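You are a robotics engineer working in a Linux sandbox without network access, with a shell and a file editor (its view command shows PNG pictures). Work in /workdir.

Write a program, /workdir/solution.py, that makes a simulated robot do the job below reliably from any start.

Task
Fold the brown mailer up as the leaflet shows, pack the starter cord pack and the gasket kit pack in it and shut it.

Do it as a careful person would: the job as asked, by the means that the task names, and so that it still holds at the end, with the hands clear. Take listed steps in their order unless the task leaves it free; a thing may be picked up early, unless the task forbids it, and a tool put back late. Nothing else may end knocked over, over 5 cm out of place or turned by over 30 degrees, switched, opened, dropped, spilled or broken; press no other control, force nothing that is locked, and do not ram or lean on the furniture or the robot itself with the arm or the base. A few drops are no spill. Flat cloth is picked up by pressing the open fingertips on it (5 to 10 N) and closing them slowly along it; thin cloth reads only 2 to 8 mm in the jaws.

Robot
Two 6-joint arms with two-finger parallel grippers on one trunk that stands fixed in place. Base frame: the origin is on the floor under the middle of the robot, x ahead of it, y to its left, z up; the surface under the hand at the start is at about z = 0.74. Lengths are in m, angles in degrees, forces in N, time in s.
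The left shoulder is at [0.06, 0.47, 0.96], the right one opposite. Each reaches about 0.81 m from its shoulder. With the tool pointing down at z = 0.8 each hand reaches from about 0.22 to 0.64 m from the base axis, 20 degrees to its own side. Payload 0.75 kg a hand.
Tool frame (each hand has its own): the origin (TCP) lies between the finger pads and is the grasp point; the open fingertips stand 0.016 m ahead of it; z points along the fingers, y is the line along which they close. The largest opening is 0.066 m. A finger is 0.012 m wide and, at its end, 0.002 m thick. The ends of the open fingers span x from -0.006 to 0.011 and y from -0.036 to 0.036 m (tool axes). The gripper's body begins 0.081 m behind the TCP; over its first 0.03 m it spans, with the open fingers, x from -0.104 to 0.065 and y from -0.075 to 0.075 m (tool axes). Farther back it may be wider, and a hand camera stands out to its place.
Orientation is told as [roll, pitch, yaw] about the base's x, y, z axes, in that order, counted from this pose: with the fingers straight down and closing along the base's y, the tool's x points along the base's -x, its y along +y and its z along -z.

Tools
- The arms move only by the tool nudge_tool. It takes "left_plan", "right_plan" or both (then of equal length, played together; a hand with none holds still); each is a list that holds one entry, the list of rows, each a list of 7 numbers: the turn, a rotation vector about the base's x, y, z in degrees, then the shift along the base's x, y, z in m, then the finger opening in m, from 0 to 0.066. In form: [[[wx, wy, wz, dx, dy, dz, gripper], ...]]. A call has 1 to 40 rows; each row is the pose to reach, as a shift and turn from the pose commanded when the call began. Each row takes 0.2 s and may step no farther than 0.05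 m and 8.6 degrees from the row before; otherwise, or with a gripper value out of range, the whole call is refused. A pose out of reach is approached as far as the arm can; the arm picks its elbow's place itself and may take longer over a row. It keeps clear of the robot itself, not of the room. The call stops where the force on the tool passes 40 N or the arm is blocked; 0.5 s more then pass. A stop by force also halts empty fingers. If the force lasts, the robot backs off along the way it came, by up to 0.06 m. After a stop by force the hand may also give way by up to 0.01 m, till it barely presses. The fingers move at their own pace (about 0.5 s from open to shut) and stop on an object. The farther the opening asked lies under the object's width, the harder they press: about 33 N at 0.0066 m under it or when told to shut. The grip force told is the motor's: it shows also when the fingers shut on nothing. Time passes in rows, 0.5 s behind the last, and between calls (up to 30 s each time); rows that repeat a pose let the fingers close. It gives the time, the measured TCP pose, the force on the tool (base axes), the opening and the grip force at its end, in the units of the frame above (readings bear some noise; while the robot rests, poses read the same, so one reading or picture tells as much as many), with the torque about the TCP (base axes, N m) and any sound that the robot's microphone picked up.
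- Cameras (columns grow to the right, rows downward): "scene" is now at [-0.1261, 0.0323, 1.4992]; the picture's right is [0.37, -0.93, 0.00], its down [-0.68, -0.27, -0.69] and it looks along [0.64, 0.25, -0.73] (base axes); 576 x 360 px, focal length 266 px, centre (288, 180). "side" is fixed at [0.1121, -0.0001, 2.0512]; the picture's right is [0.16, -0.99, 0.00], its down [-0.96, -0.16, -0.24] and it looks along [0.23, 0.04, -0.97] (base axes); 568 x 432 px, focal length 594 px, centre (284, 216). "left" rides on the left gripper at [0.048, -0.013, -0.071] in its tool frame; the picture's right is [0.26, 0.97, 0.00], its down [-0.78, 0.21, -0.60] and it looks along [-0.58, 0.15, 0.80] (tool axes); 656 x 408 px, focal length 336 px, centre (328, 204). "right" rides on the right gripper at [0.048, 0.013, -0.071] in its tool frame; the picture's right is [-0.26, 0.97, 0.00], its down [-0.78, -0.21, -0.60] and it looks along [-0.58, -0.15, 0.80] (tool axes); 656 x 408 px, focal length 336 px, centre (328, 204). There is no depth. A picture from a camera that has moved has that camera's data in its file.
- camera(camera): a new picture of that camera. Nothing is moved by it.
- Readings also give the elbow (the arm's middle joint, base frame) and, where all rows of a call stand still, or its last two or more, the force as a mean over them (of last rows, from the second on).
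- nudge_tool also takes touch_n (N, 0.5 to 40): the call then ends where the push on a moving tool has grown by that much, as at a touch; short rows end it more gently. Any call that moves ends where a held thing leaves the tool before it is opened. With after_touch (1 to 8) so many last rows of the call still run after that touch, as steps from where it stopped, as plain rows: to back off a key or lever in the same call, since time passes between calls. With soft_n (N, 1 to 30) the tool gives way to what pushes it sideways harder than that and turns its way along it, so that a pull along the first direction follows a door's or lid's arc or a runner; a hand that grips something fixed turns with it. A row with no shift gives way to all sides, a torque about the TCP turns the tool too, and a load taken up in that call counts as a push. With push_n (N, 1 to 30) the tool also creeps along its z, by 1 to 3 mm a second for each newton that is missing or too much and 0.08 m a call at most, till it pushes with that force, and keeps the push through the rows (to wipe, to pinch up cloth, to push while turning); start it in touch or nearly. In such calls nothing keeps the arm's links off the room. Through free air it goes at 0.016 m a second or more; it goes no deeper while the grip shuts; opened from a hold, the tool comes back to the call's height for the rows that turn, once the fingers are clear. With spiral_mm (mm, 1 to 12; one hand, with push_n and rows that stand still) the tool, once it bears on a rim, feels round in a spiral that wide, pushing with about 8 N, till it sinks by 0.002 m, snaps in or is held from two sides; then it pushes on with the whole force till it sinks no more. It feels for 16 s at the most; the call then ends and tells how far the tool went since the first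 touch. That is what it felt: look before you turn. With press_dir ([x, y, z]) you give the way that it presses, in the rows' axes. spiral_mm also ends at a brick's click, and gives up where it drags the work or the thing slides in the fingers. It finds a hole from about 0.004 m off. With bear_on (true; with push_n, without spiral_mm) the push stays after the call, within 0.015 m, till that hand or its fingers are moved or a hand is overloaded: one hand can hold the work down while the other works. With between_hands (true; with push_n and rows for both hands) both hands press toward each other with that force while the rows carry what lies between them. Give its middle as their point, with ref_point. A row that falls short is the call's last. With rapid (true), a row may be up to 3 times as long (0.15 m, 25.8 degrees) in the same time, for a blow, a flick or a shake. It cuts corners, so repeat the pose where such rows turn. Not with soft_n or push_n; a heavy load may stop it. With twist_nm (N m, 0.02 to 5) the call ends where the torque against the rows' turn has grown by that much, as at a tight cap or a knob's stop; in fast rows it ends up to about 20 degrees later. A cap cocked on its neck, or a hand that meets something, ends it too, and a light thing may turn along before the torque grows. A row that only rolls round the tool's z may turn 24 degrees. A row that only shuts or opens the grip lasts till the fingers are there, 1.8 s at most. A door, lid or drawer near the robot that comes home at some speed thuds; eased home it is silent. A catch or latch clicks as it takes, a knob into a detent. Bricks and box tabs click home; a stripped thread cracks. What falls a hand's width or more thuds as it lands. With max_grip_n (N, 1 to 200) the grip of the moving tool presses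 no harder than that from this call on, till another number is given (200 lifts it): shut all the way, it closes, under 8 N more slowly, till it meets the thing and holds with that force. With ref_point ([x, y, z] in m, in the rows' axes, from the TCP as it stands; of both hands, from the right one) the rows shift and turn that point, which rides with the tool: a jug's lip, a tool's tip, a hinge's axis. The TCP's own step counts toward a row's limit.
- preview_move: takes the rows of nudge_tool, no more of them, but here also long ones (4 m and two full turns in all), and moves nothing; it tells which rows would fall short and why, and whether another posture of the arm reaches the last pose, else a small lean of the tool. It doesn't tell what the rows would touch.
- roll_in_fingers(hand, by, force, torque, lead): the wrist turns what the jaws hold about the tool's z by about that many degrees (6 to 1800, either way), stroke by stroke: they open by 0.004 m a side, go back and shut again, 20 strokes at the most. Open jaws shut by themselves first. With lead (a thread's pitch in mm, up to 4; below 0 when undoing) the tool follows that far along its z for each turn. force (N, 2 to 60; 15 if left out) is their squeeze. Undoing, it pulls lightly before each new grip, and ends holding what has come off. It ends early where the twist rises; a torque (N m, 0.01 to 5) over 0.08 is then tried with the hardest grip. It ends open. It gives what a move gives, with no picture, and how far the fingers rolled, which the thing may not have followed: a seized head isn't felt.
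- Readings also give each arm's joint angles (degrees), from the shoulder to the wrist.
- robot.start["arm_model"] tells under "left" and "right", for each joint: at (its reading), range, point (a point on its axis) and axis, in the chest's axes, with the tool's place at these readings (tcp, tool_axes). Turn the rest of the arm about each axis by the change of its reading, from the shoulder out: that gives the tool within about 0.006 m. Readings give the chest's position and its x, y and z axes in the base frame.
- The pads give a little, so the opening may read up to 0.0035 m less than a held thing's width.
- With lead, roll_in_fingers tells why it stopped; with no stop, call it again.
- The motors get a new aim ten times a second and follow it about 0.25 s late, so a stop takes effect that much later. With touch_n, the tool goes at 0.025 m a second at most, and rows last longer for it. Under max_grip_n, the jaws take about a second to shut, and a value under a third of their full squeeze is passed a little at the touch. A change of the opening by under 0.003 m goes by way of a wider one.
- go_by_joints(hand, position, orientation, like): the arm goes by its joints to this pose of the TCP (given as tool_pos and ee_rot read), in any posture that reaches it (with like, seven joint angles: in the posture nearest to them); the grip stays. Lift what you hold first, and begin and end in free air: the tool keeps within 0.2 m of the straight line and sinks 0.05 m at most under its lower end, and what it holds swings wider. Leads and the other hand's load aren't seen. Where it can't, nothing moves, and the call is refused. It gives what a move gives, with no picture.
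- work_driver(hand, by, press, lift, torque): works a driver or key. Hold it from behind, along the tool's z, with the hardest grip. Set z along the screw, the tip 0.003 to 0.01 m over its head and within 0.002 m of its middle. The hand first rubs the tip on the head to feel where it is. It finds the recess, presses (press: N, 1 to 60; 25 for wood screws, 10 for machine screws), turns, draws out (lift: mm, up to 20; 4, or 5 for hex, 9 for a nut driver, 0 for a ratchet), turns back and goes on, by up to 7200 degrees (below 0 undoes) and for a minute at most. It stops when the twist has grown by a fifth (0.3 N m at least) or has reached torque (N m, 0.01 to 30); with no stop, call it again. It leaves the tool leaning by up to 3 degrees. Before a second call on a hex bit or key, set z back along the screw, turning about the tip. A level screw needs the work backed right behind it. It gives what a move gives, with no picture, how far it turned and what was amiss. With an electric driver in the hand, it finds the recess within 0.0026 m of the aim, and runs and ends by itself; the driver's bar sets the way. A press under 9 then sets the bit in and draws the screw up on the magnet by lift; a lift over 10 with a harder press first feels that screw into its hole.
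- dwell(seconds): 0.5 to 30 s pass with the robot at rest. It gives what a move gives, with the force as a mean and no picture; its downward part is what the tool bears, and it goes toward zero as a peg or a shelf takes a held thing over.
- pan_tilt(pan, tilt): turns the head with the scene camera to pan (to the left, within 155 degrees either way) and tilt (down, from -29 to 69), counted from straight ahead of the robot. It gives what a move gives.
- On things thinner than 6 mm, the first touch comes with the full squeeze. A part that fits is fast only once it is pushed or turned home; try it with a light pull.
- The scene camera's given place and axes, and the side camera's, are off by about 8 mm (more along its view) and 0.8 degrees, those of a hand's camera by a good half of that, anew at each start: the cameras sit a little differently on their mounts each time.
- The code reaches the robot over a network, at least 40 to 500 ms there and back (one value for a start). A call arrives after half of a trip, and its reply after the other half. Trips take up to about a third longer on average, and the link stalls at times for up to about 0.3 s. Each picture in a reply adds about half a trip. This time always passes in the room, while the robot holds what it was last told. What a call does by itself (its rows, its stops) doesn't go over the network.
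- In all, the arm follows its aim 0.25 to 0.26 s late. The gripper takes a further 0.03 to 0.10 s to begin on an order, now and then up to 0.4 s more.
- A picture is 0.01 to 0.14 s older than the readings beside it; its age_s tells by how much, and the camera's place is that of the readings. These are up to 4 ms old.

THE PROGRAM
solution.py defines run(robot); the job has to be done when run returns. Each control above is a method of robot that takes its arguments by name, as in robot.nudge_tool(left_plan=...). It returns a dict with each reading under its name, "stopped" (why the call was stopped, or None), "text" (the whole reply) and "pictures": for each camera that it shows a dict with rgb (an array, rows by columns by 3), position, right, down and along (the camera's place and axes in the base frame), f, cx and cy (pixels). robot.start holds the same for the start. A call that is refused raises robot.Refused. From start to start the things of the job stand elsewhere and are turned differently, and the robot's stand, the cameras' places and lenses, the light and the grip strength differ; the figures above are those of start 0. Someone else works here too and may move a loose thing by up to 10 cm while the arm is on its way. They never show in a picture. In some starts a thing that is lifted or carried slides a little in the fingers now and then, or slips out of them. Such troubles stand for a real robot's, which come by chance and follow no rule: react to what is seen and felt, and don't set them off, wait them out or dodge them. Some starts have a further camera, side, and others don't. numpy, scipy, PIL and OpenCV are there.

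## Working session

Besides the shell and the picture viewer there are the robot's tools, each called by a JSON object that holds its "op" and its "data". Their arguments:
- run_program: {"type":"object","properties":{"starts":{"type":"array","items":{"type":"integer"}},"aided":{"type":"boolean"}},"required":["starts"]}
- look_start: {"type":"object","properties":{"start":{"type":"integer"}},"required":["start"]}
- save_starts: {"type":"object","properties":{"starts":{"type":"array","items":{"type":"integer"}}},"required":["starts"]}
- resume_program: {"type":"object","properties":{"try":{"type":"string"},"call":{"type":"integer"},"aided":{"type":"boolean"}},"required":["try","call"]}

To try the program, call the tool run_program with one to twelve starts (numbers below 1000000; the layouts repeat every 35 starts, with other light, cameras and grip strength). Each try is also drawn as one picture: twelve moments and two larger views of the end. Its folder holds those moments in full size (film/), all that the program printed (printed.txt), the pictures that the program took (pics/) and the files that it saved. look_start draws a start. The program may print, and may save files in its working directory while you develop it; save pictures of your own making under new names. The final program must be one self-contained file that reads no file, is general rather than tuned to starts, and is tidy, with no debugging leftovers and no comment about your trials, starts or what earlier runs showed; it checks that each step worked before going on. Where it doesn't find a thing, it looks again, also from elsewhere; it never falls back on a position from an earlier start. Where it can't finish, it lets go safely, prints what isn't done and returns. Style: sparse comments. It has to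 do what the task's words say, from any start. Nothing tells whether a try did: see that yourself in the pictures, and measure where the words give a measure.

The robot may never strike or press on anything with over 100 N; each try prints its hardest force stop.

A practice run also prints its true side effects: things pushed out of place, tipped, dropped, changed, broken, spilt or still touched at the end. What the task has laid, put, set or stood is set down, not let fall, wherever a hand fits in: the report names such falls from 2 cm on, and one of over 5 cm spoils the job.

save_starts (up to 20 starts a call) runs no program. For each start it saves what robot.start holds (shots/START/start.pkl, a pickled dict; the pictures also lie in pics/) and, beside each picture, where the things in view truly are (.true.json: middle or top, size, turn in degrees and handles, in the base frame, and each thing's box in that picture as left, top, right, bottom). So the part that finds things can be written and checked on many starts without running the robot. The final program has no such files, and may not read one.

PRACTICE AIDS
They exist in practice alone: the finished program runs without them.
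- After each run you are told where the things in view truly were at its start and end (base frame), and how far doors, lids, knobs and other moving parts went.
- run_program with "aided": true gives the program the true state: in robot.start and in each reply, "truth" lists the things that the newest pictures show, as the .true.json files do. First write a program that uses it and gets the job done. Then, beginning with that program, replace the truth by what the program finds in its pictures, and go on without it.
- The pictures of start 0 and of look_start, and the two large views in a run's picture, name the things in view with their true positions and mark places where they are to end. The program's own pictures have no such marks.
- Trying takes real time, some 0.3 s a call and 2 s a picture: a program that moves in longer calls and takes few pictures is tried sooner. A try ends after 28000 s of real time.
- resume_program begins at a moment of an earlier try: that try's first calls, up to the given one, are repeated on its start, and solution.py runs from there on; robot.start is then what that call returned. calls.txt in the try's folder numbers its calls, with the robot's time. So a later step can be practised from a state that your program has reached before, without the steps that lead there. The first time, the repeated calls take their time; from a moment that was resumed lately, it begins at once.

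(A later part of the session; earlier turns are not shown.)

```bash
cd /workdir/dev; cat arm.py plan.py ex.py aid.py
```

```text
import pickle
HANDS = ("left", "right")
OPEN = 0.066
STICK = np.array([0.15, 1.02, 0.48, 0.17, 0.24, 0.21])
SPRING = np.array([130, 265, 227, 35, 37, 10.4])
LIMITS = np.array([(-170, 170), (-100, 68), (20, 175), (-170, 170), (-104, 122), (-172, 172)])


class Failed(Exception):
    pass


def between(A, B, t):
    turn = Rot.from_matrix(B[:3, :3] @ A[:3, :3].T).as_rotvec()
    return pose(A[:3, 3] + t * (B[:3, 3] - A[:3, 3]), Rot.from_rotvec(t * turn).as_matrix() @ A[:3, :3])


def apart(A, B):
    return np.linalg.norm(B[:3, 3] - A[:3, 3]), np.degrees(Rot.from_matrix(B[:3, :3] @ A[:3, :3].T).magnitude())


def shift(T, d):
    return pose(T[:3, 3] + d, T[:3, :3])


def tool(z, y):
    z = unit(z)
    y = unit(np.asarray(y, float) - np.dot(y, z) * z)
    return np.column_stack([np.cross(y, z), y, z])


def sag(q):
    """Degrees by which gravity bends the shoulder and the elbow beyond their command."""
    up, fore = np.sin(np.radians([q[1] + KINK, q[1] + q[2]]))
    return np.array([0, 0.38 + 0.95 * up + 0.35 * fore, 0.33 * fore, -0.15, 0, 0])


class Arm:
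    """One arm: its calibration, and the command that the robot holds for it."""

    def __init__(self, name):
        self.name, self.sign = name, SIGN[name]
        self.errors = np.zeros(12)
        self.mount = MOUNT[name]
        self.stick, self.bias = STICK.copy(), np.zeros(6)
        self.grip, self.flip = OPEN, False
        self.cmd = self.aim = self.q = None

    def stand(self, errors=None):
        e, c = self.errors if errors is None else errors, shoulder(self.name)
        R = Rot.from_rotvec(e[6:9]).as_matrix()
        return pose(c - R @ c + e[9:12], R)

    def true(self, q, errors=None):
        e = self.errors if errors is None else errors
        return self.stand(e) @ fk(self.name, q + e[:6])[0]

    def joints_for(self, T, flip=None):
        q = ik(self.name, inv(self.stand()) @ T, self.flip if flip is None else flip)
        return None if q is None else q - self.errors[:6]

    def reaches(self, T, flip=None):
        q = self.joints_for(T, flip)
        return q is not None and bool(np.all((q > LIMITS[:, 0]) & (q < LIMITS[:, 1])))

    def pressing(self, T, force):
        """The aim with which the tool, held up at T, pushes with this force."""
        q = self.joints_for(T)
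        return self.true(q + np.degrees(jacobian(self.name, q)[:3].T @ force / SPRING))

    @property
    def at(self):
        return self.true(self.q)


class Rig:
    def __init__(self, robot):
        self.robot = robot
        self.arms = {h: Arm(h) for h in HANDS}
        self.mem = {}
        self.clicks = 0
        self.log = []
        self.note(robot.start)
        for h, a in self.arms.items():
            a.cmd, a.aim = self.told(h), a.at
        self.log = []
        if self.r["time"] > 0:
            import glob
            n, k = map(int, open("/workdir/dev/resume.txt").read().split()[:2])
            L = [pickle.load(open(f, "rb"))[:k] for f in glob.glob(f"/workdir/runs/{n:03d}_*/lite.pkl")]
            self.log = L[0]
            arms, self.mem = pickle.loads(self.log[-1]["state"])
            for h in HANDS:
                self.arms[h].__dict__.update(arms[h], q=self.arms[h].q)
            print("resumed", n, k, self.r["time"], self.log[-1]["time"])
            for h, a in self.arms.items():
                self.command(h, a.cmd)

    def snap(self):
        if self.log:
            self.log[-1]["state"] = pickle.dumps(({h: a.__dict__ for h, a in self.arms.items()}, self.mem))

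    def save(self):
        self.snap()
        pickle.dump(self.log, open("log.pkl", "wb"))
        pickle.dump([{k: v for k, v in e.items() if k not in ("pictures", "cam")} for e in self.log], open("lite.pkl", "wb"))

    def told(self, h):
        return pose(self.r[h + "_tool_pos"], from_rpy(self.r[h + "_ee_rot"]))

    def note(self, reply):
        self.r = reply
        self.clicks += reply["text"].partition("heard:")[2].count("click")
        self.log.append(dict(reply))
        for h, a in self.arms.items():
            read = np.delete(reply[h + "_joint angles"], 2)
            a.flip = bool(read[4] < 0)
            q = ik(h, self.told(h), a.flip)
            a.q = q if q is not None and np.abs(q - read).max() < 0.7 else read
        return reply

    def gap(self, h):
        return self.r[h + "_finger_gap"]

    def look(self, camera, tag=""):
        self.snap()
        r = self.robot.camera(camera=camera)
        self.log.append(dict(self.r, **{k: v for k, v in r.items() if k in ("pictures", "truth")}, tag=tag, cam=camera, time=self.r["time"] + 1e-3))
        self.r = dict(self.r, truth=r.get("truth"))
        view = View(r["pictures"][camera])
        if camera in HANDS:
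            hide_fingers(view, self.arms[camera].mount, self.gap(camera))
        return view

    def head(self, pan, tilt):
        self.snap()
        self.note(self.robot.pan_tilt(pan=float(pan), tilt=float(tilt)))

    def wait(self, seconds):
        self.snap()
        self.note(self.robot.dwell(seconds=seconds))

    def command(self, h, C, flip=None):
        self.snap()
        like = np.insert(ik(h, C, self.arms[h].flip if flip is None else flip), 2, 0.0)
        self.note(self.robot.go_by_joints(hand=h, position=C[:3, 3].tolist(), orientation=to_rpy(C[:3, :3]).tolist(), like=like.tolist()))
        self.arms[h].cmd = C

    def jump(self, h, q):
        self.command(h, fk(h, q - sag(q))[0], q[4] < 0)
        self.arms[h].aim = self.arms[h].true(q)

    def commands(self, h, poses):
        """The poses to command so that the true tool follows the given ones in spite of friction and sag."""
        a, out = self.arms[h], []
        last, way = a.q, np.zeros(6)
        for T in poses:
            q = a.joints_for(T)
            if q is None:
                raise Failed(f"the {h} hand can't reach {np.round(T[:3, 3], 3)}")
            way = np.clip(way + (q - last) / 0.06, -1, 1)
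            last = q
            out.append(fk(h, q + way * a.stick - sag(q) - a.bias)[0])
        return out

    def move(self, step=0.03, turn=7.0, hold=0, grip=None, by_joints=False, **options):
        """Takes the true tools through the poses given as left= and right=, with one opening for each or for all."""
        ways = {h: options.pop(h) for h in HANDS if h in options}
        ways = {h: [w] if isinstance(w, np.ndarray) else list(w) for h, w in ways.items()}
        count = len(next(iter(ways.values())))
        poses, gaps = {h: [self.arms[h].aim] for h in ways}, {h: [self.arms[h].grip] for h in ways}
        for k in range(count):
            ends = {h: (poses[h][-1], w[k]) for h, w in ways.items()}
            n = max(max(d / step, t / turn) for d, t in (apart(*e) for e in ends.values()))
            if by_joints:
                n = max(n, *(np.abs(self.arms[h].joints_for(A) - self.arms[h].joints_for(B)).max() / turn for h, (A, B) in ends.items()))
            n = max(1, int(np.ceil(n - 1e-6)))
            for h, (A, B) in ends.items():
                a, parts = self.arms[h], (np.arange(n) + 1) / n
                if by_joints:
                    qa, qb = a.joints_for(A), a.joints_for(B)
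                    poses[h] += [a.true(qa + (qb - qa) * t) for t in parts]
                else:
                    poses[h] += [between(A, B, t) for t in parts]
                g = (grip or {}).get(h, a.grip)
                gaps[h] += [g] * n if np.isscalar(g) else list(gaps[h][-1] + (g[k] - gaps[h][-1]) * parts)
        for g in gaps.values():
            for i in range(1, len(g) - 1):
                if min(abs(g[i] - g[i - 1]), abs(g[-1] - g[i]) or 1) < 0.0033:
                    g[i] = g[i - 1]
        poses, gaps = ({h: p[1:] + p[-1:] * hold for h, p in d.items()} for d in (poses, gaps))
        wanted = {h: [self.arms[h].cmd] + self.commands(h, p) for h, p in poses.items()}
        rows = []
        for i in range(len(next(iter(poses.values())))):
            n = int(max(max(d / 0.049, t / 8.4) for d, t in (apart(c[i], c[i + 1]) for c in wanted.values()))) + 1
            rows += [{h: (between(c[i], c[i + 1], (k + 1) / n), poses[h][i], gaps[h][i]) for h, c in wanted.items()} for k in range(n)]
        for i in range(0, len(rows), 40):
            if stopped := self.send(rows[i:i + 40], options):
                return stopped

    def send(self, rows, options):
        self.snap()
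        plans = {}
        for h in rows[0]:
            C = self.arms[h].cmd
            plans[h + "_plan"] = [[[*np.degrees(Rot.from_matrix(T[:3, :3] @ C[:3, :3].T).as_rotvec()).tolist(),
                                    *(T[:3, 3] - C[:3, 3]).tolist(), float(np.clip(g, 0, OPEN))] for T, _, g in (r[h] for r in rows)]]
        reply = self.note(self.robot.nudge_tool(**plans, **options))
        stopped = reply["stopped"] or next((line for line in reply["text"].splitlines() if "out of reach" in line), None)
        if stopped:
            print("STOP", stopped)
        for h, a in self.arms.items():
            if h in rows[0]:
                a.cmd, a.aim, a.grip = (fk(h, a.q - sag(a.q))[0], a.at, rows[-1][h][2]) if stopped else rows[-1][h]
        if stopped:
            for h, a in self.arms.items():
                self.command(h, a.cmd)
        return stopped


def calibrate(arms, sights, blank):
    """Fits each arm's joint offsets and stand, and the blank's place, to sights of (hand, joints, M, information)."""
    spread = np.r_[3, 2, 3, 8, 3, 5, [0.006] * 3, [0.005] * 3]
    slack = np.diag([0.0012] * 3 + [0.0004] * 3) ** 2
    roots = [np.linalg.cholesky(np.linalg.inv(np.linalg.inv(info + 1e-3 * np.eye(6)) + slack)).T for _, _, _, info in sights]

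    def misses(x):
        B = flat(*x[24:])
        return [L @ untwist(M @ inv(B) @ arms[h].true(q, x[12 * HANDS.index(h):][:12]) @ arms[h].mount) for (h, q, M, _), L in zip(sights, roots)]

    def cost(x):
        return np.concatenate([m / (1 + m @ m / 40) ** 0.25 for m in misses(x)] + [x[:24] / np.tile(spread, 2), (x[24:] - blank) / [0.05, 0.05, 10]])

    x = least_squares(cost, np.r_[arms["left"].errors, arms["right"].errors, blank], x_scale=np.r_[spread, spread, 0.01, 0.01, 2]).x
    for i, h in enumerate(HANDS):
        arms[h].errors = x[12 * i:12 * i + 12]
    return x[24:], np.array([np.linalg.norm(m) for m in misses(x)])
from scipy.sparse.csgraph import dijkstra

REST = np.array([24, -7, 103, 12, 80, -72.0])
BODY = np.array([(x, y, -90, 22) for x in (-9, 9) for y in range(-60, 61, 20)] + [(-82, 0, -105, 29), (-50, 0, -115, 24), (44, 0, -82, 26)]
                + [(0, 0, z, 35) for z in (-130, -165, -200, -230)]) / 1000
JAW = np.array([(3, 1, 11, 5), (3, 3, 2, 8), (3, 6, -12, 13), (3, 11, -32, 20), (3, 13, -54, 26)]) / 1000
RIMS = {k: np.array([[b[1] - a[1], a[0] - b[0], a[1] * b[0] - a[0] * b[1]] / np.linalg.norm(b - a) for a, b in zip(h, np.roll(h, -1, 0))])
        for k, h in ((k, cv2.convexHull(p[3][:, :2].astype(np.float32))[:, 0]) for k, p in PANELS.items())}


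def spheres(arm, Q, gap):
    """Centres (postures x spheres x 3) and radii of the spheres that cover a hand and its forearm."""
    s, Q = -arm.sign, np.atleast_2d(Q) + arm.errors[:6]
    fore = Rot.from_euler("ZY", np.column_stack([s * Q[:, 0], Q[:, 1] + Q[:, 2]]), degrees=True)
    R = (fore * Rot.from_euler("ZYZ", Q[:, 3:] * [s, 1, s], degrees=True)).as_matrix()
    elbow = shoulder(arm.name) + Rot.from_euler("ZY", Q[:, :2] * [s, 1], degrees=True).apply([0.06, 0, 0.3])
    line = elbow[:, None] + np.linspace(0, FORE, 8)[:, None] * fore.apply([0, 0, 1])[:, None]
    jaw = JAW + [0, gap / 2, 0, 0]
    hand = np.vstack([BODY, jaw, jaw * [1, -1, 1, 1]])
    centres = line[:, -1:] + np.einsum("nij,kj->nki", R, hand[:, :3] + [0, 0, HAND])
    return apply(arm.stand(), np.hstack([centres, line])), np.r_[hand[:, 3], [0.035] * 8]


class Room:
    """What a flying hand must keep clear of: the furniture, the mailer, the packs and the other arm."""

    def __init__(self, frames, balls):
        self.frames, self.balls = {k: inv(F) for k, F in frames.items()}, balls

    def clearance(self, C, r):
        x, z = C[..., 0], C[..., 2]
        d = [z - TABLE, np.hypot(np.maximum(x - 0.175, 0), np.maximum(z - 0.84, 0)), 0.63 + 0.15 * (z - TABLE) - x]
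        d.append((np.linalg.norm(C[..., None, :] - self.balls[:, :3], axis=-1) - self.balls[:, 3]).min(-1))
        for k, M in self.frames.items():
            Y = apply(M, C)
            d.append(np.hypot(np.maximum((Y[..., :2] @ RIMS[k][:, :2].T + RIMS[k][:, 2]).max(-1), 0), Y[..., 2]) - THICK / 2)
        return (np.min(d, 0) - r).min(-1)

    def route(self, arm, goal, gap, load=None):
        """Postures on a short way to the goal posture, with room to spare."""

        def free(Q):
            C, r = spheres(arm, Q, gap)
            if load:
                C, r = np.hstack([C, (C[:, len(BODY), None] + C[:, len(BODY) + len(JAW), None]) / 2]), np.r_[r, load]
            return self.clearance(C, r)

        ends = [arm.joints_for(arm.aim), goal]
        tight = free(ends)

        def cost(a, b):
            Q = np.linspace(a, b, int(np.abs((b - a) * [1, 1, 1, 0.6, 0.6, 0.3]).max() / 1.5) + 2)
            need = np.min([t - 0.001 + 0.0012 * np.abs(Q - e).max(1) for t, e in zip(tight, ends)] + [np.full(len(Q), 0.022)], 0)
            return 5 + np.abs(b - a).max() + 4e4 * np.maximum(need - free(Q), 0).max()

        if cost(*ends) < 5.1 + np.abs(ends[0] - ends[1]).max():
            return [goal]
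        nodes = ends + [np.r_[REST[:5], q[5]] for q in ends] + [np.r_[REST[:3] + [-5, -10, 10], q[3:]] for q in ends]
        for q in ends:
            T = arm.true(q)
            for back, up, out in ((0.05, 0, 0), (0, 0.05, 0), (0.1, 0, 0), (0, 0.11, 0), (0, 0.04, 0.08), (0, 0.1, 0.12), (0.05, 0.05, 0.16)):
                via = shift(T, -back * T[:3, 2] + [0, out * arm.sign, up])
                if arm.reaches(via, q[4] < 0):
                    nodes.append(arm.joints_for(via, q[4] < 0))
        costs = np.array([[cost(a, b) if i < k else 0 for k, b in enumerate(nodes)] for i, a in enumerate(nodes)])
        before = dijkstra(costs, directed=False, indices=1, return_predecessors=True)[1]
        way = [before[0]]
        while way[-1] != 1:
            way.append(before[way[-1]])
        return [nodes[i] for i in way]

import builtins
_out = open('out.txt', 'w')
def print(*a, **k):
    builtins.print(*a, **k, file=_out, flush=True)
SHORT = {'front wall':'front','back wall':'back','lid':'lid','tuck flap':'tuck'}
for _s,_S in (('left','L'),('right','R')):
    SHORT.update({_s+' front ear':'fear'+_S,_s+' back ear':'bear'+_S,_s+' outer wall':'outer'+_S,_s+' wall top':'top'+_S,_s+' inner wall':'inner'+_S,_s+' lid wing':'wing'+_S})
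def angs(r):
    return {SHORT.get(t['name'][13:],t['name']):t['now'] for t in r.get('truth') or [] if 'now' in t}
def tbox(r):
    t=[t for t in r.get('truth') or [] if t['name']=='brown mailer']
    return t[0] if t else None
def boxT(r):
    t=tbox(r); return pose([*t['centre'][:2],0.7415],rot('z',t['yaw']+90))
def st(b,h,tag='',keys=None,finger=0):
    r=b.r; t=tbox(r); A=angs(r); a=b.arms[h]
    d=(a.at[:3,3]-a.aim[:3,3])*1000
    B=b.mem.get('B',np.eye(4)); tip=apply(inv(B)@a.at,[0.003,finger*(b.gap(h)/2+0.001),0.0156])*1000+[0,0,1.5]
    print(f'#{len(b.log)}',tag,h[0],'tip',tip.round(1),'err',d.round(0),'F',np.round(r[h+'_ft_force']),'g%.0f'%(b.gap(h)*1000),'box',t and ([round(v*1000) for v in t['centre']],round(t['yaw']+90),t['tilt'] or ''),' '.join(f'{k}={v:.0f}' for k,v in sorted(A.items()) if abs(v)>0.7 and (keys is None or k in keys)), [l for l in r['text'].splitlines() if 'sound' in l or 'click' in l] or '')
def at_tip(p,R,gap=0.0,finger=0):
    return pose(np.asarray(p)-R@[0.0033,finger*(gap/2+0.001),0.0156],R)
def lean(direction,tilt,spin=0):
    d=unit([direction[0],direction[1],0]); t=np.radians(tilt)
    z=d*np.sin(t)+np.array([0,0,-np.cos(t)])
    return tool(z,-d*np.cos(t)-np.array([0,0,np.sin(t)]))@rot('z',spin)
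def mm(*v): return np.array(v,float)/1000
def loadcal(b,n):
    c,blank,b0=pickle.load(open(f'/workdir/dev/cal_{n}.pkl','rb'))
    for h in HANDS:
        a=b.arms[h]; a.errors,a.mount=c[h]; a.aim=a.at
    b.mem['B']=flat(*blank)
np.set_printoptions(suppress=True,linewidth=200)
def run(robot):
    b = Rig(robot)
    try: go(b,robot)
    except Exception:
        import traceback; print(traceback.format_exc()[-300:])
    finally: b.save()
def truthB(b):
    return b.mem['C']@boxT(b.r)
def loadcal(b,n):
    c,blank,b0=pickle.load(open(f'/workdir/dev/cal_{n}.pkl','rb'))
    for h in HANDS:
        a=b.arms[h]; a.errors,a.mount=c[h]; a.aim=a.at
    b.mem['B']=flat(*blank); b.mem['C']=flat(*blank)@inv(flat(*b0))
def xyyaw(B): return np.r_[B[:2,3],np.degrees(np.arctan2(B[1,0],B[0,0]))]
cs=lambda a:np.cos(np.radians(a)); sn=lambda a:np.sin(np.radians(a))
def park(h): return pose([0.30,0.30*SIGN[h],0.93],DOWN)
def fest(b,h):
    a=b.arms[h]; J=jacobian(h,a.q)[:3]; C=J@np.diag(1/SPRING)@J.T
    return np.linalg.solve(C,a.aim[:3,3]-a.at[:3,3])
def st(b,h,tag='',keys=None,finger=0):
    r=b.r; t=tbox(r); A=angs(r); a=b.arms[h]
    B=b.mem.get('B',np.eye(4)); tip=apply(inv(B)@a.at,[0.003,finger*(b.gap(h)/2+0.001),0.0156])*1000+[0,0,1.5]
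    f=lambda v,n=0:'('+','.join(f'%.{n}f'%x for x in v)+')'
    print(f'#{len(b.log)}',tag,h[0],'tip',f(tip,1),'push',f(B[:3,:3].T@fest(b,h),1),'F%.0f'%np.linalg.norm(r[h+'_ft_force']),'g%.0f'%(b.gap(h)*1000),t and f([t['centre'][0]*1000,t['centre'][1]*1000,t['yaw']+90])+(f" z{t['centre'][2]*1000:.0f} t{t['tilt']}" if t['tilt'] else ''),' '.join(f'{k}={v:.0f}' for k,v in sorted(A.items()) if abs(v)>0.7 and (keys is None or k in keys)), [l for l in r['text'].splitlines() if 'sound' in l or 'click' in l] or '')

def _observe(j):
    b=j.rig
    j.B=b.mem['B']=truthB(b); j.angles.update(b.mem.setdefault('A',{})); j.angles.update(angs(b.r)); b.mem['A']=dict(j.angles)
Job.observe=_observe
def _st(j,s,tag='',f=0):
    j.rig.mem['A']={**j.rig.mem.get('A',{}),**angs(j.rig.r)}
    st(j.rig,NAME[s],tag,finger=f)
Job.st=_st
def mk(b):
    j=Job(b); j.holding=b.mem.setdefault('holding',{}); j.angles={k:0. for k in PANELS if k!='base'}; return j
def tpacks(j):
    b=j.rig
    for t in b.r.get('truth') or []:
        for s,n in ((1,'starter cord pack'),(-1,'gasket kit pack')):
            if t['name']==n: j.packs[s]=b.mem['C']@pose(t['centre'],rot('z',t['yaw']))
SHUT=dict(front=87,back=86,fearL=90,fearR=90,bearL=90,bearR=90,outerL=90,outerR=90,topL=80,topR=80,innerL=99,innerR=99)
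def _st(j,s,tag='',f=0):
    j.rig.mem['A']={**j.rig.mem.get('A',{}),**angs(j.rig.r)}
    st(j.rig,NAME[s],tag,finger=f,keys=getattr(j,'keys',None))
Job.st=_st
```

```bash
cd /workdir/dev; cat job.py
```

```text
UP = np.array([0, 0, 1.0])
NAME = {1: "left", -1: "right"}
SIDE = {1: "L", -1: "R"}


def cos(a):
    return np.cos(np.radians(a))


def sin(a):
    return np.sin(np.radians(a))


def leaning(way, tilt, camera):
    """Fingers tilted along this way and closing in that plane, with the hand's camera to the given side."""
    d = unit([way[0], way[1], 0])
    R = tool(d * sin(tilt) - UP * cos(tilt), -d * cos(tilt) - UP * sin(tilt))
    return R if R[:, 0] @ camera > 0 else R @ rot("z", 180)


def tip_at(p, R, gap=0.0, finger=0):
    return pose(np.asarray(p) - R @ [0.0033, finger * (gap / 2 + 0.001), 0.0156], R)


def back_off(T, d):
    return shift(T, -d * T[:3, 2])


class Job:
    def __init__(self, rig):
        self.rig, self.arms = rig, rig.arms
        self.B, self.angles, self.holding, self.packs = None, {}, {}, {}

    def point(self, x, y, z):
        return apply(self.B, np.array([x, y, z - 1.5]) / 1000)

    def way(self, x, y):
        return self.B[:3, :3] @ unit([x, y, 0])

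    def on(self, panel, x, y, z=0, B=None, **angles):
        return apply((self.B if B is None else B) @ fold({**self.angles, **angles})[panel], np.array([x, y, z]) / 1000)

    def go(self, s, poses, grip=None, **options):
        h = NAME[s]
        if self.rig.move(**{h: poses}, grip=None if grip is None else {h: grip}, **options):
            raise Failed(f"the {h} hand was stopped")

    def fly(self, s, T, grip=None, load=None, flip=False):
        arm, other = self.arms[NAME[s]], self.arms[NAME[-s]]
        centres, radii = spheres(other, other.q, other.grip)
        balls = np.vstack([np.column_stack([centres[0], radii])] + [[*apply(P, [x, 0, -0.015]), 0.034] for P in self.packs.values() for x in (-0.025, 0.025)])
        room = Room({} if self.B is None else {k: self.B @ F for k, F in fold(self.angles).items()}, balls)
        if T.ndim == 2 and not arm.reaches(T, flip):
            raise Failed(f"the {arm.name} hand can't reach {np.round(T[:3, 3], 2)}")
        way = room.route(arm, arm.joints_for(T, flip) if T.ndim == 2 else T, max(arm.grip, grip or 0), load)
        if min(q[4] * np.sign(arm.q[4]) for q in way + [arm.q]) < 15:
            for q in way:
                self.rig.jump(arm.name, q)
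            way = way[-1:]
        self.go(s, [arm.true(q) for q in way], grip, by_joints=True, step=0.045, turn=8)

    def tip(self, s, finger=0):
        return apply(self.arms[NAME[s]].at, [0.0033, finger * (self.rig.gap(NAME[s]) / 2 + 0.001), 0.0156])

    def rest(self, s):
        self.fly(s, REST)

    def sight(self, s, heading, tilt, roll, far):
        """The tool pose from which the hand's camera looks at its side of the flat mailer."""
        R, mount = rot("z", s * (heading - 90)) @ rot("y", -tilt) @ DOWN @ rot("z", s * roll), MOUNT[NAME[s]]
        x, y, z = self.point(50, 0, 0)
        return pose([x, s * max(s * y + 0.04, -0.1), z] - R @ apply(mount, far * unit([0, -0.25, 1])), R)

    def hold(self, s, p, R, against=(0, 0, 0), force=14):
        T = tip_at(p, R)
        self.fly(s, shift(T, 0.04 * UP), 0)
        self.go(s, shift(T, 0.01 * UP), step=0.015)
        self.go(s, [T] + [self.arms[NAME[s]].pressing(T, k * np.asarray(against) - force * UP) for k in (0, 1)], step=0.005)
        self.holding[s] = T

    def let_go(self, s):
        T = self.holding.pop(s)
        self.go(s, [shift(T, 0.006 * UP), back_off(T, 0.09)], step=0.02)

    def lift(self, s, edge, d, length, camera, to=55, push=5, carry=0.5, tilt=8):
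        """Raises a flat flap: a fingertip pushes on its edge and carries it up by friction."""
        arm, R = self.arms[NAME[s]], leaning(d, tilt, camera)
        f = -np.sign(R[:, 1] @ d)
        T = lambda p, push=0, down=0: arm.pressing(tip_at(p, R, OPEN, f), push * d - down * UP)
        edge = np.r_[edge[:2], TABLE + 0.0003]
        out = edge - 0.008 * d
        if apart(arm.aim, T(out))[0] > 0.04:
            self.fly(s, T(out + 0.05 * UP), OPEN)
        self.go(s, T(out + 0.008 * UP), step=0.015)
        self.go(s, [T(out), T(out, 0, 3), T(edge, 3, 3.5), T(edge, 6, 4)], step=0.004)
        self.st(s, "pushed", f)
        p = self.tip(s, f)
        arc = lambda t: T(p + length * ((1 - cos(t)) * d + sin(t) * UP), push * cos(t) + carry * sin(t), push * sin(t) - carry * cos(t))
        self.go(s, [T(p, push, 1)] + [arc(t) for t in np.arange(0, to + 1, 4)], step=0.004)
        self.st(s, "lifted", f)
        return R, f

    def leave(self, s, d):
        T = self.arms[NAME[s]].at
        self.go(s, [shift(T, 0.02 * UP - 0.015 * d), shift(T, 0.03 * UP - 0.04 * d)], step=0.015)

    def drag(self, goal):
        start = place(self.B)

        def T(s, f, z, force=0):
            R = rot("z", f[2] - (start[2] + goal[2]) / 2) @ leaning([0.5, -s], 18, [-1, 0, 0])
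            return self.arms[NAME[s]].pressing(tip_at(apply(flat(*f), np.array([10, 85 * s, z - 1.5]) / 1000), R), -force * UP)

        both = lambda steps: {NAME[s]: [T(s, *x) for x in steps] for s in NAME}
        self.rig.move(**both([(start, 60)]), by_joints=True, step=0.045, grip={h: 0 for h in HANDS})
        self.rig.move(**both([(start, 15)]))
        self.rig.move(**both([(start, 3), (start, 3, 5)]), step=0.005)
        end = goal + [0, 0, 5 * np.sign(goal[2] - start[2])]
        self.rig.move(**both([(start + (end - start) * t, 3, 5) for t in np.linspace(0, 1, 7)[1:]]), step=0.01, turn=5)
        self.rig.move(**both([(end, 3), (end, 60)]))

    def wall(self, e, s, goal):
        """Raises the back (e = 1) or front wall by the ear on side s, and brings the mailer to the goal on the way."""
        wall = "back" if e > 0 else "front"
        ear = wall[0] + "ear" + SIDE[s]

        def handle(B, t):
            R = tool([-e * sin(38), -s * cos(38), 0], [0, 0, e * s])
            bend = np.interp(t, [0, 30, 60, 90, 120, 150], [50, 38, 22, 0, -18, -27])
            return B @ fold({wall: t, ear: bend})[ear] @ pose(np.array([96 * e, 129 * s, 0]) / 1000, R)

        self.hold(-s, self.point(35 * e, -35 * s, 3), leaning(self.way(0.3, s), 25, self.way(-1, 0)))
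        self.observe()
        self.lift(s, self.point(82 * e, 141.5 * s, 0), self.way(0, -s), 0.0515, self.way(-1, 0))
        self.leave(s, self.way(0, -s))
        self.observe()
        H = handle(self.B, 0)
        under = lambda y, z: tip_at(self.point(88 * e, y * s, z), H[:3, :3], OPEN, -e * s)
        self.fly(s, under(170, 50))
        self.go(s, [under(155, 7), under(132, 6), shift(H, e * s * H[:3, 1] * 0.031)], step=0.01)
        self.go(s, [H], [0], step=0.006, hold=3)
        self.st(s, "gripped")
        if self.rig.gap(NAME[s]) < 0.001:
            raise Failed("no ear")
        self.let_go(-s)
        self.rest(-s)
        start = place(self.B)
        at = lambda t: flat(*(start + (goal - start) * np.clip((t - 20) / 120, 0, 1)))
        for a, b in ((0, 90), (90, 135), (135, 152)):
            self.go(s, [handle(at(t), t) for t in np.linspace(a, b, 10)[1:]], step=0.01, turn=6)
            self.st(s, f"{wall}{b}")
        self.rig.wait(10)
        self.st(s, "dwelt")
        self.go(s, [handle(at(180), t) for t in np.linspace(152, 108, 6)[1:]], step=0.01, turn=6)
        self.st(s, "return")
        H = handle(at(180), 108)
        self.go(s, H, 0.04, hold=2)
        self.go(s, back_off(H, 0.06))
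        self.st(s, "off")
        self.B, self.angles[wall] = at(180), 88
        self.rest(s)

    def slide(self, s, goal):
        """Slides the mailer to the goal by its front wall."""
        grip = fold(self.angles)["front"] @ pose(np.array([-108, 35 * s, 0]) / 1000, tool([1, 0, 0], [0, 0, s]))
        self.fly(s, back_off(self.B @ grip, 0.05), 0.04)
        self.go(s, self.B @ grip, step=0.015)
        self.go(s, self.B @ grip, 0, hold=3)
        self.st(s, "gripped")
        self.go(s, flat(*goal) @ grip, step=0.012, turn=5)
        self.go(s, flat(*goal) @ grip, 0.03, hold=2)
        self.go(s, back_off(flat(*goal) @ grip, 0.05))
        self.st(s, "slid")
        self.B = flat(*goal)

    def hold_inside(self, s):
        self.hold(s, self.point(-15, 25 * s, 3), leaning(self.way(0, -s), 24, self.way(1, 0)))

    def ear(self, s, e, to=155, wait=6):
        name = ("bear" if e > 0 else "fear") + SIDE[s]
        headings, tilts = ([22, 20, 18, 20, 24], [45, 47, 50, 50, 49]) if e > 0 else ([-3, 0, -3, -14, -24], [45, 47, 50, 50, 49])

        def T(t):
            a, tilt = (np.interp(t, [-20, 45, 100, 140, 172], v) for v in (headings, tilts))
            return tip_at(self.on(name, 70 * e, 134 * s, -5, **{name: t}), leaning(self.way(sin(a), -s * cos(a)), tilt, self.way(1, 0)))

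        t0 = self.angles[name] - 22
        self.fly(s, shift(T(t0), 0.06 * self.way(0, s) + 0.05 * UP), 0)
        self.st(s, "near")
        self.go(s, [shift(T(t0), 0.025 * self.way(0, s)), T(t0)], step=0.015)
        for a, b in ((t0, 90), (90, to)):
            self.go(s, [T(t) for t in np.linspace(a, b, 10)[1:]], step=0.008)
            self.st(s, f"{name}{b}")
        self.rig.wait(wait)
        self.st(s, "dwelt")
        self.go(s, [T(t) for t in np.linspace(to, 65, 8)[1:]], step=0.012)
        self.go(s, shift(T(65), 0.05 * self.way(0, s) + 0.04 * UP))
        self.st(s, "off")

    def side(self, s):
        S, d, camera = SIDE[s], self.way(0, -s), self.way(1, 0)
        self.lift(s, self.point(0, 223.4 * s, 0), d, 0.064, camera)
        self.leave(s, d)
        self.observe()
        self.roll(s)

    def eased(self, s, p, R):
        """R, rolled as far as the wrist needs with the hand's camera toward the lid."""
        roll = (self.arms[NAME[s]].joints_for(tip_at(p, R))[5] - 90) % 360 - 270
        return R @ rot("z", -s * max(0, -163 - roll))

    def roll(self, s):
        S, d, camera = SIDE[s], self.way(0, -s), self.way(1, 0)

        def T(outer, roll, tilt, gap=None):
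            edge = self.on("inner" + S, -12, 223.4 * s, -3.5, **{"outer" + S: outer, "top" + S: roll / 2, "inner" + S: roll / 2})
            lean = max(outer + roll, 89)
            p = edge + 0.012 * (cos(lean) * d - sin(lean) * UP)
            R = self.eased(s, p, rot(self.way(0, -1), np.interp(outer + roll, [150, 220], [0, 16])) @ leaning(d, tilt, camera))
            if gap is None:
                gap = min(OPEN, ((p - self.point(0, 94.7 * s, 0)) @ d - 0.001) / cos(tilt))
            return tip_at(p, R, gap, np.sign(R[:, 1] @ d)), gap

        r0 = self.angles["top" + S] + self.angles["inner" + S] + self.angles["outer" + S]
        def through(*steps, hold=0):
            poses, gaps = zip(*[T(*x) for x in steps])
            self.go(s, poses, gaps, step=0.007, hold=hold)
            self.st(s, f"side{steps[-1][:2]}", -s)
            return poses[-1]

        p = apply(T(0, r0, 24, 0)[0], [0.0033, 0, 0.0156]) - 0.02 * d
        self.go(s, [tip_at(p + z * UP, self.eased(s, p, leaning(d, 24, camera))) for z in (0.03, 0)], 0, step=0.015)
        through((0, r0, 24, 0), (5, 27, 24, 0), (16, 29, 24, 0), (30, 32, 24, 0), (45, 35, 24, 0.03), (60, 38, 24, OPEN), (75, 40, 24, OPEN), (90, 45, 24, OPEN))
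        through((90, 62, 24, OPEN), (90, 80, 24), (90, 100, 22))
        through((90, 115, 17), (90, 130, 12), (90, 143, 8))
        self.pinch(s)
        self.let_go(-s)

    def pinch(self, s):
        """Squeezes the double wall, rocking it so that the tabs ride over the base, and pushes them into their slots."""
        h, d = NAME[s], self.way(0, -s)

        def T(tilt, z, gap):
            p = self.point(-10, 94.5 * s, z)
            R = self.eased(s, p, rot(self.way(0, -1), 16) @ leaning(d, tilt, self.way(1, 0)))
            return tip_at(p, R, gap, -np.sign(R[:, 1] @ d))

        self.rig.clicks = 0
        self.rig.move(**{h: [T(3, 18, 0.032), T(-3, 9, 0.026)]}, grip={h: [0.032, 0.026]}, step=0.005, hold=2)
        self.st(s, "down", -s)
        for _ in range(3):
            z = (self.tip(s, -s)[2] - TABLE) * 1000
            self.rig.move(**{h: [T(-3, z, 0.022), T(0, z, 0.016), T(4, z, 0.01), T(0, z, 0.01)]}, grip={h: 0}, step=0.003, turn=1.5, hold=1)
            self.st(s, "squeezed", -s)
            self.rig.move(**{h: T(0, z - 13, 0.01)}, step=0.004, hold=5)
            self.st(s, "pushed", -s)
            if self.rig.clicks >= 2:
                break
        self.go(s, T(0, z, 0.01), 0.035, hold=3)
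        self.go(s, back_off(T(0, z, 0.01), 0.08))
        self.st(s, "off", -s)

    def straighten(self, s, e):
        """Pulls a wall upright by its ear."""
        wall = "back" if e > 0 else "front"
        ear = wall[0] + "ear" + SIDE[s]
        R = rot(self.way(0, -1), 20 + 8 * e) @ leaning(self.way(0, -s), 10, self.way(1, 0))
        t0 = self.angles[wall]

        def T(t):
            p = self.on(ear, 98 * e, 120 * s, **{wall: t, ear: 90})
            return tip_at(p, self.eased(s, p, rot(self.way(0, -e), t - 85) @ R))

        self.fly(s, back_off(T(t0), 0.05), 0.03)
        self.go(s, T(t0), step=0.015)
        self.go(s, T(t0), 0, hold=3)
        self.st(s, "gripped")
        self.go(s, [T(t) for t in np.linspace(t0, 96, 6)[1:]], hold=2)
        self.st(s, "pulled")
        self.go(s, T(96), 0.03, hold=2)
        self.go(s, back_off(T(96), 0.05))
        self.st(s, "off")

    def pack(self, s):
        """Puts the pack on side s into that side of the mailer."""
        P, size = self.packs.pop(s), PACKS[s]
        grasp = pose([0, 0, 0], rot("y", 10) @ DOWN) @ pose([-0.003, 0, -0.0145], np.eye(3))
        turns = [P @ pose([0, 0, 0], rot("z", a)) @ grasp for a in (0, 180)]
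        T = min(turns, key=lambda T: abs(self.arms[NAME[s]].joints_for(T)[5]))
        self.fly(s, shift(T, 0.05 * UP), OPEN)
        self.go(s, T, step=0.012)
        self.go(s, T, 0, hold=3)
        self.st(s, "gripped")
        self.go(s, shift(T, 0.09 * UP))
        goal = self.B @ pose([-0.001, 0.031 * s, size[2] / 2 + 0.002], rot("z", 180)) @ grasp
        self.fly(s, shift(goal, 0.085 * UP), load=0.055)
        self.go(s, goal, step=0.012, hold=1)
        self.st(s, "down")
        self.go(s, goal, size[1] + 0.007, hold=2)
        self.go(s, shift(goal, 0.08 * UP), step=0.02)
        self.st(s, "off")
        self.rest(s)

    def crease_tuck(self, s=1):
        """Bends the tuck flap over by a twist of the wrist, bearing down so that the mailer stays put."""
        R = tool([-cos(60), -s * sin(60), 0], [0, 0, s])
        T = lambda t: self.B @ fold({**self.angles, "lid": -0.1 * t, "tuck": t})["tuck"] @ pose(np.array([266, 52 * s, 0]) / 1000, R)
        arm = self.arms[NAME[s]]
        self.fly(s, back_off(T(0), 0.06), 0.045)
        self.go(s, T(0), step=0.015)
        self.go(s, T(0), 0, hold=3)
        self.st(s, "gripped")
        for a, b in ((0, 55), (55, 108)):
            self.go(s, [arm.pressing(T(t), -6 * UP) for t in np.linspace(a, b, 8)[1:]])
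            self.st(s, "twisted")
        self.rig.wait(4)
        self.st(s, "dwelt")
        self.go(s, [T(t) for t in np.linspace(108, 60, 5)[1:]])
        self.go(s, T(60), 0.03, hold=2)
        self.go(s, back_off(T(60), 0.06))
        self.st(s, "off")

    def wing_pose(self, s, lid, wing, yaw, tilt=65):
        p = self.on("wing" + SIDE[s], 178, 118 * s, lid=lid, **{"wing" + SIDE[s]: wing})
        d = self.way(sin(yaw), -s * cos(yaw))
        R = tool(d * sin(tilt) - UP * cos(tilt), np.cross(UP, d))
        return tip_at(p, R)

    def wings(self):
        """Bends both wings in at once and leads them down into the mailer."""
        both = lambda steps, back=0: {NAME[s]: [back_off(self.wing_pose(s, *x), back) for x in steps] for s in NAME}
        gaps = lambda g: {h: g for h in HANDS}
        lid = self.angles["lid"]
        for s in NAME:
            self.fly(s, back_off(self.wing_pose(s, lid, 0, 0), 0.05), 0.04, flip=True)
        self.rig.move(**both([(lid, 0, 0)]), step=0.015)
        self.rig.move(**both([(lid, 0, 0)]), grip=gaps(0), hold=3)
        self.st(1, "gripped"), self.st(-1, "gripped")
        self.rig.move(**both([(lid * (1 - t / 70), t, t) for t in np.linspace(0, 70, 9)[1:]]))
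        self.st(1, "twisted"), self.st(-1, "twisted")
        self.rig.move(**both([(0, 84, 70), (0, 98, 70)]), grip=gaps([0.007, 0.012]), step=0.004, hold=1)
        self.st(1, "pushed"), self.st(-1, "pushed")
        for a, b in ((0, 22), (22, 44)):
            self.rig.move(**both([(t, 98, 70) for t in np.linspace(a, b, 5)[1:]]), step=0.005, hold=1)
            self.st(1, "down"), self.st(-1, "down")
        self.rig.move(**both([(44, 84, 70)]), grip=gaps(0.024), step=0.004, hold=1)
        self.rig.move(**both([(44, 84, 70)], 0.05), step=0.015)
        self.st(1, "off"), self.st(-1, "off")


SIGHTS = [(-25, 20, -40, 0.26, 0), (0, 25, 80, 0.27, 0), (105, 30, 110, 0.3, 0), (55, 10, -30, 0.24, 0), (-5, 70, -130, 0.3, 0),
          (75, 50, -160, 0.3, 1), (-35, 55, -90, 0.26, 1), (-20, 70, -170, 0.3, 1)]
PACKS = {1: (0.090, 0.052, 0.019), -1: (0.076, 0.050, 0.018)}


def place(B):
    return np.r_[B[:2, 3], np.degrees(np.arctan2(B[1, 0], B[0, 0]))]
```

```bash
cd /workdir/dev; cat e14.py e25.py e27.py e28.py e29.py e30.py; cat t39.py sheet.py fake.py
```

```text
def go(b,robot):
    loadcal(b,4); j=mk(b)
    b.head(0,55); b.look('side'); j.observe()
    for s in NAME: b.jump(NAME[s],park(NAME[s]))
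    j.drag(np.array([0.33,0.02,35])); j.observe(); j.st(1,'dragged')
    j.front_wall(1); j.observe()
    j.back_wall(1,np.array([0.38,0,0.])); b.look('side'); j.observe()
    j.hold_flap(-1); j.observe()
    j.ear(1,1); j.observe(); j.ear(1,-1); j.observe()
    j.side(1)
def go(b,robot):
    j=mk(b); j.observe(); s=-1; h=NAME[s]; arm=j.arms[h]; d=j.way(0,-s)
    def T(tilt, z, gap):
        p = j.point(-10, 94.5 * s, z)
        R = j.eased(s, p, rot(j.way(0, -1), 16) @ leaning(d, tilt, j.way(1, 0)))
        return tip_at(p, R, gap, -np.sign(R[:, 1] @ d))
    z=(j.tip(s,-s)[2]-TABLE)*1000; print(b.r[h+'_grasp_force'])
    b.move(right=T(0,z,.01),grip={h:0},hold=5,max_grip_n=8); j.st(s,'light',-s); print(b.r[h+'_grasp_force'])
    for k in range(3):
        b.move(right=T(0,z-12,.01),step=.004,hold=5); j.st(s,'push',-s); print(b.r[h+'_grasp_force'])
        if b.clicks: break
        b.move(right=[T(-3,z,.01),T(3,z,.01),T(0,z,.01)],step=.004,turn=1.5,hold=1); j.st(s,'rock',-s)
    j.go(s,T(0,z,.01),.035,hold=3,max_grip_n=200); j.go(s,back_off(T(0,z,.01),.08)); j.let_go(1); j.rest(1); j.rest(-1); b.look('side'); j.observe(); j.st(1,'end')
def go(b,robot):
    j=mk(b); j.angles.update(SHUT); b.look('scene'); j.observe(); tpacks(j); j.keys=('lid','tuck','wingL','wingR','back')
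    j.pack(1); j.observe(); j.pack(-1); b.look('side'); j.observe()
    j.crease_tuck(); j.observe(); j.rest(1); b.look('scene'); j.observe(); j.st(1,'tuck')
    j.wings(); b.look('side'); b.look('scene'); j.observe(); j.st(1,'end')
def go(b,robot):
    j=mk(b); j.angles.update(SHUT); j.observe(); j.keys=('lid','tuck','wingL','wingR')
    def T(s,lid,wing,yaw,push=0,down=0,tilt=65):
        gap=0.002+0.02*np.tan(np.radians(max(wing-yaw,0)))
        p = j.on("wing" + SIDE[s], 178, 118 * s, -2.2, lid=lid, **{"wing" + SIDE[s]: wing})
        d = j.way(sin(yaw), -s * cos(yaw))
        R = tool(d * sin(tilt) - UP * cos(tilt), np.cross(UP, d))
        return j.arms[NAME[s]].pressing(tip_at(p, R, gap, s), push*j.way(0,-s)-down*UP)
    both = lambda steps, back=0: {NAME[s]: [back_off(T(s, *x), back) for x in steps] for s in NAME}
    gaps = lambda g: {h: g for h in HANDS}
    def st2(t): j.st(1,t,1); j.st(-1,t,-1); print('  ',b.r['left_grasp_force'],b.r['right_grasp_force'])
    lid=j.angles['lid']
    b.move(**both([(lid * (1 - t / 82), t, t) for t in np.linspace(0, 82, 9)[1:]])); st2('twisted')
    b.move(**both([(0,88,82,3),(0,94,82,6)]),step=.003,hold=2,max_grip_n=10); st2('pushed')
    for a, c in ((0,15),(15,30),(30,44)):
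        b.move(**both([(t,94,82,6,2) for t in np.linspace(a, c, 5)[1:]]), step=0.005, hold=1); st2('down')
    b.move(**both([(44,88,82)]), grip=gaps(0.02), step=0.004, hold=2,max_grip_n=200); st2('open')
    b.move(**both([(44,88,82)], 0.05), step=0.015); st2('off')
    b.wait(5); b.look('scene'); st2('end')
def go(b,robot):
    j=mk(b); j.angles.update(SHUT); j.observe(); j.keys=('lid','tuck','wingL','wingR'); j.angles['tuck']=58
    def T(s,lid,wing,yaw,push=0,down=0,tilt=65):
        gap=0.002+0.02*np.tan(np.radians(max(wing-yaw,0)))
        p = j.on("wing" + SIDE[s], 178, 118 * s, -2.2, lid=lid, **{"wing" + SIDE[s]: wing})
        d = j.way(sin(yaw), -s * cos(yaw))
        R = tool(d * sin(tilt) - UP * cos(tilt), np.cross(UP, d))
        return j.arms[NAME[s]].pressing(tip_at(p, R, gap, s), push*j.way(0,-s)-down*UP)
    both = lambda steps, back=0: {NAME[s]: [back_off(T(s, *x), back) for x in steps] for s in NAME}
    def st2(t): j.st(1,t,1); j.st(-1,t,-1)
    b.move(**both([(48,94,82,6,2)]),step=.004); st2('deeper')
    b.move(**both([(48,87,82,0,2)]),step=.004,hold=2); st2('ease')
    j.go(1,T(1,48,87,82),.016,hold=2); j.go(1,back_off(T(1,48,87,82),.05),step=.015); st2('left off')
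    j.observe()
    def V(lid,tuck,off=0,a=36,r=36,s=1):
        P=j.on('lid',229.3-a,15*s,-1.5,lid=lid); Q=j.on('tuck',229.3+r,15*s,-1.5,lid=lid,tuck=tuck)
        y=unit(P-Q); z=np.cross(y,j.way(0,-1))
        R=tool(z*cos(22)+j.way(0,-s)*sin(22),s*y)
        return back_off(pose((P+Q)/2-R@[-0.0015,0,0.0156],R),off), min(OPEN,np.linalg.norm(P-Q))
    def thru(tag,*steps):
        P,G=zip(*[V(*x) for x in steps]); j.go(1,P,G,step=.005,turn=4,hold=1); j.st(1,tag)
    lid=j.angles['lid']
    j.fly(1,V(lid,58,.04)[0],OPEN); j.st(1,'over')
    thru('touch',(lid,58,.008),(lid+2,58))
    j.go(-1,T(-1,48,87,82),.016,hold=2,max_grip_n=200); j.go(-1,back_off(T(-1,48,87,82),.05),step=.015); j.st(-1,'right off')
    j.rest(-1); j.observe()
    thru('v1',(lid+5,68),(lid+8,80))
    thru('v2',(lid+10,92),(lid+12,103))
    b.look('side')
    thru('v3',(60,103)); thru('v4',(66,103)); thru('v5',(71,101))
    b.look('side')
def go(b,robot):
    j=mk(b); j.angles.update(SHUT); j.observe(); j.keys=('lid','tuck','wingL','wingR','back'); j.angles['tuck']=58
    def T(s,lid,wing,yaw,push=0,down=0,tilt=65):
        gap=0.002+0.02*np.tan(np.radians(max(wing-yaw,0)))
        p = j.on("wing" + SIDE[s], 178, 118 * s, -2.2, lid=lid, **{"wing" + SIDE[s]: wing})
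        d = j.way(sin(yaw), -s * cos(yaw))
        R = tool(d * sin(tilt) - UP * cos(tilt), np.cross(UP, d))
        return j.arms[NAME[s]].pressing(tip_at(p, R, gap, s), push*j.way(0,-s)-down*UP)
    def st2(t): j.st(1,t,1); j.st(-1,t,-1)
    b.move(left=T(1,44,87,78,0,2),right=T(-1,44,87,87,0,2),step=.004,hold=2); st2('ease')
    j.go(1,T(1,44,87,78),.026,hold=3); j.st(1,'open',1); b.look('left'); j.go(1,back_off(T(1,44,87,78),.05),step=.015); st2('left off')
    b.look('scene'); j.observe()
    def V(lid,tuck,off=0,a=36,r=36,s=1,rise=0):
        P=j.on('lid',229.3-a,15*s,-1.5,lid=lid); Q=j.on('tuck',229.3+r,15*s,-1.5,lid=lid,tuck=tuck)
        if rise: Q=P-OPEN*j.way(1,0)
        y=unit(P-Q); z=np.cross(y,j.way(0,-1))
        R=tool(z*cos(22)+j.way(0,-s)*sin(22),s*y)
        return back_off(pose((P+Q)/2-R@[-0.0015,0,0.0156],R),off), min(OPEN,np.linalg.norm(P-Q))
    def thru(tag,*steps,**o):
        P,G=zip(*[V(*x) for x in steps]); j.go(1,P,G,step=.005,turn=4,hold=1,**o); j.st(1,tag)
    lid=j.angles['lid']
    j.fly(1,V(lid,58,.04)[0],OPEN); j.st(1,'over')
    thru('touch',(lid,58,.008),(lid,62),max_grip_n=200)
    j.go(-1,T(-1,44,87,87),.026,hold=3,max_grip_n=200); j.go(-1,back_off(T(-1,44,87,87),.05),step=.015); j.st(-1,'right off')
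    j.rest(-1); b.look('scene'); j.st(1,'alone')
    thru('in',(lid+4,70),(lid+8,80),(lid+10,92),(lid+12,103),(60,103),(66,103),(70,101))
    b.look('side')
    R=(0,36,36,1,1)
    thru('free',(72,90,*R))
    thru('shut',(80,90,*R),(88,90,*R),(94,90,*R),(98,90,*R))
    b.wait(10); j.st(1,'dwelt')
    thru('up',(88,90,*R),(75,90,*R)); j.go(1,shift(j.arms['left'].aim,.05*UP)); j.st(1,'off')
    j.rest(1); b.look('side'); j.st(1,'end'); b.wait(20); b.look('scene'); j.st(1,'end')
from lib import *
import glob,json,os
import pickle
S=sorted(int(os.path.basename(p)) for p in glob.glob('/workdir/shots/*'))
print(S)
def truth(n):
    out={}
    for f in glob.glob(f'/workdir/shots/{n}/pics/*.true.json'):
        for t in json.load(open(f))['things']: out[t['name']]=t
    return out
if __name__=='__main__':
  for n in S:
    t=truth(n); g=lambda k:(t[k]['centre'][:2],t[k]['yaw']) if k in t else None
    m=g('brown mailer'); s=pickle.load(open(f'/workdir/shots/{n}/start.pkl','rb'))
    print(n,m and (m[0],(m[1]+90+180)%360-180),g('starter cord pack'),g('gasket kit pack'),list(s['pictures']),round(s['pictures']['scene']['f']),np.round(s['pictures']['scene']['position'],2))
import sys,glob,cv2,numpy as np,os
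def sheet(ims,cols=3,w=600,out='/tmp/m.png',labels=None):
    h=int(w*408/656); T=[]
    for i,im in enumerate(ims):
        s=min(w/im.shape[1],h/im.shape[0]); im=cv2.resize(im,None,fx=s,fy=s,interpolation=cv2.INTER_AREA if s<1 else cv2.INTER_CUBIC)
        t=np.zeros((h,w,3),np.uint8); t[:min(h,im.shape[0]),:min(w,im.shape[1])]=im[:h,:w]
        if labels: cv2.putText(t,labels[i],(4,16),0,0.5,(0,0,0),3); cv2.putText(t,labels[i],(4,16),0,0.5,(0,255,255),1)
        T.append(t)
    while len(T)%cols: T.append(np.zeros((h,w,3),np.uint8))
    cv2.imwrite(out,np.vstack([np.hstack(T[i:i+cols]) for i in range(0,len(T),cols)]))
if __name__=='__main__':
    fs=sys.argv[3:]
    sheet([cv2.imread(f) for f in fs],int(sys.argv[1]),int(sys.argv[2]),labels=[os.path.basename(f) for f in fs])
from lib import *
exec(open('job.py').read())
from scipy.spatial import cKDTree
class Fake:
    def __init__(s):
        s.arms={h:Arm(h) for h in HANDS}; s.mem={}; s.clicks=2; s.r={}; s.job=None; s.box=False; s.skip=()
        for h in HANDS: s.jump(h,park(h))
        s.reset()
    def reset(s): s.w={}; s.lo={}; s.hi={}; s.bad=0
    def jump(s,h,q):
        a=s.arms[h]
        if q.ndim==2: q=a.joints_for(q)
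        a.aim=a.cmd=a.true(q); a.q=q; a.flip=q[4]<0
    def gap(s,h): return max(s.arms[h].grip,0.002)
    def look(s,*a): pass
    def wait(s,*a): pass
    def move(s,step=0.03,turn=7,hold=0,grip=None,by_joints=False,**o):
        ways={h:o[h] for h in HANDS if h in o}; ways={h:[w] if isinstance(w,np.ndarray) else list(w) for h,w in ways.items()}
        for k in range(len(next(iter(ways.values())))):
            A={h:s.arms[h].aim for h in ways}
            n=max(1,int(max(max(apart(A[h],w[k])[0]/0.03,apart(A[h],w[k])[1]/20) for h,w in ways.items())))
            if by_joints: n=max(n,*(int(np.abs(s.arms[h].joints_for(A[h])-s.arms[h].joints_for(w[k])).max()/20) for h,w in ways.items()))
            for t in (np.arange(n)+1)/n:
                for h,w in ways.items():
                    a=s.arms[h]; qa,qb=a.joints_for(A[h]),a.joints_for(w[k])
                    T=a.true(qa+(qb-qa)*t) if by_joints and qa is not None and qb is not None else between(A[h],w[k],t)
                    g=(grip or {}).get(h,a.grip); a.grip=g if np.isscalar(g) else g[k]
                    a.aim=T; q=a.joints_for(T)
                    if q is None: s.bad+=1; continue
                    a.q=q; s.lo[h]=np.minimum(s.lo.get(h,q),q); s.hi[h]=np.maximum(s.hi.get(h,q),q)
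                for h in ways:
                    a=s.arms[h]; o2=s.arms['left' if h=='right' else 'right']
                    c=clear(a.aim,a.grip,s.job.B if s.box else None,s.job.angles,other=(o2.aim,o2.grip),skip=s.skip)
                    for (g,kk),v in c.items():
                        if kk!='table' or g[0]!='f': s.w[h[0]+':'+g,kk]=min(v,s.w.get((h[0]+':'+g,kk),1))
    def report(s,tag):
        print(tag,'UNREACH'*bool(s.bad),' '.join(f"{h[0]}:q3>{s.lo[h][2]:.0f} q4 {s.lo[h][3]:.0f}..{s.hi[h][3]:.0f} q5 {s.lo[h][4]:.0f}..{s.hi[h][4]:.0f} q6 {s.lo[h][5]:.0f}..{s.hi[h][5]:.0f}" for h in s.lo),'|',worst(s.w,0.025,5)); s.reset()
Job.observe=lambda j:None
Job.st=lambda j,s,tag='',f=0:j.rig.report(tag)
def fk_job(x,y,yaw,**A):
    b=Fake(); j=Job(b); b.job=j; j.B=flat(x,y,yaw); j.angles={k:0. for k in PANELS if k!='base'}; j.angles.update(A); return j
```

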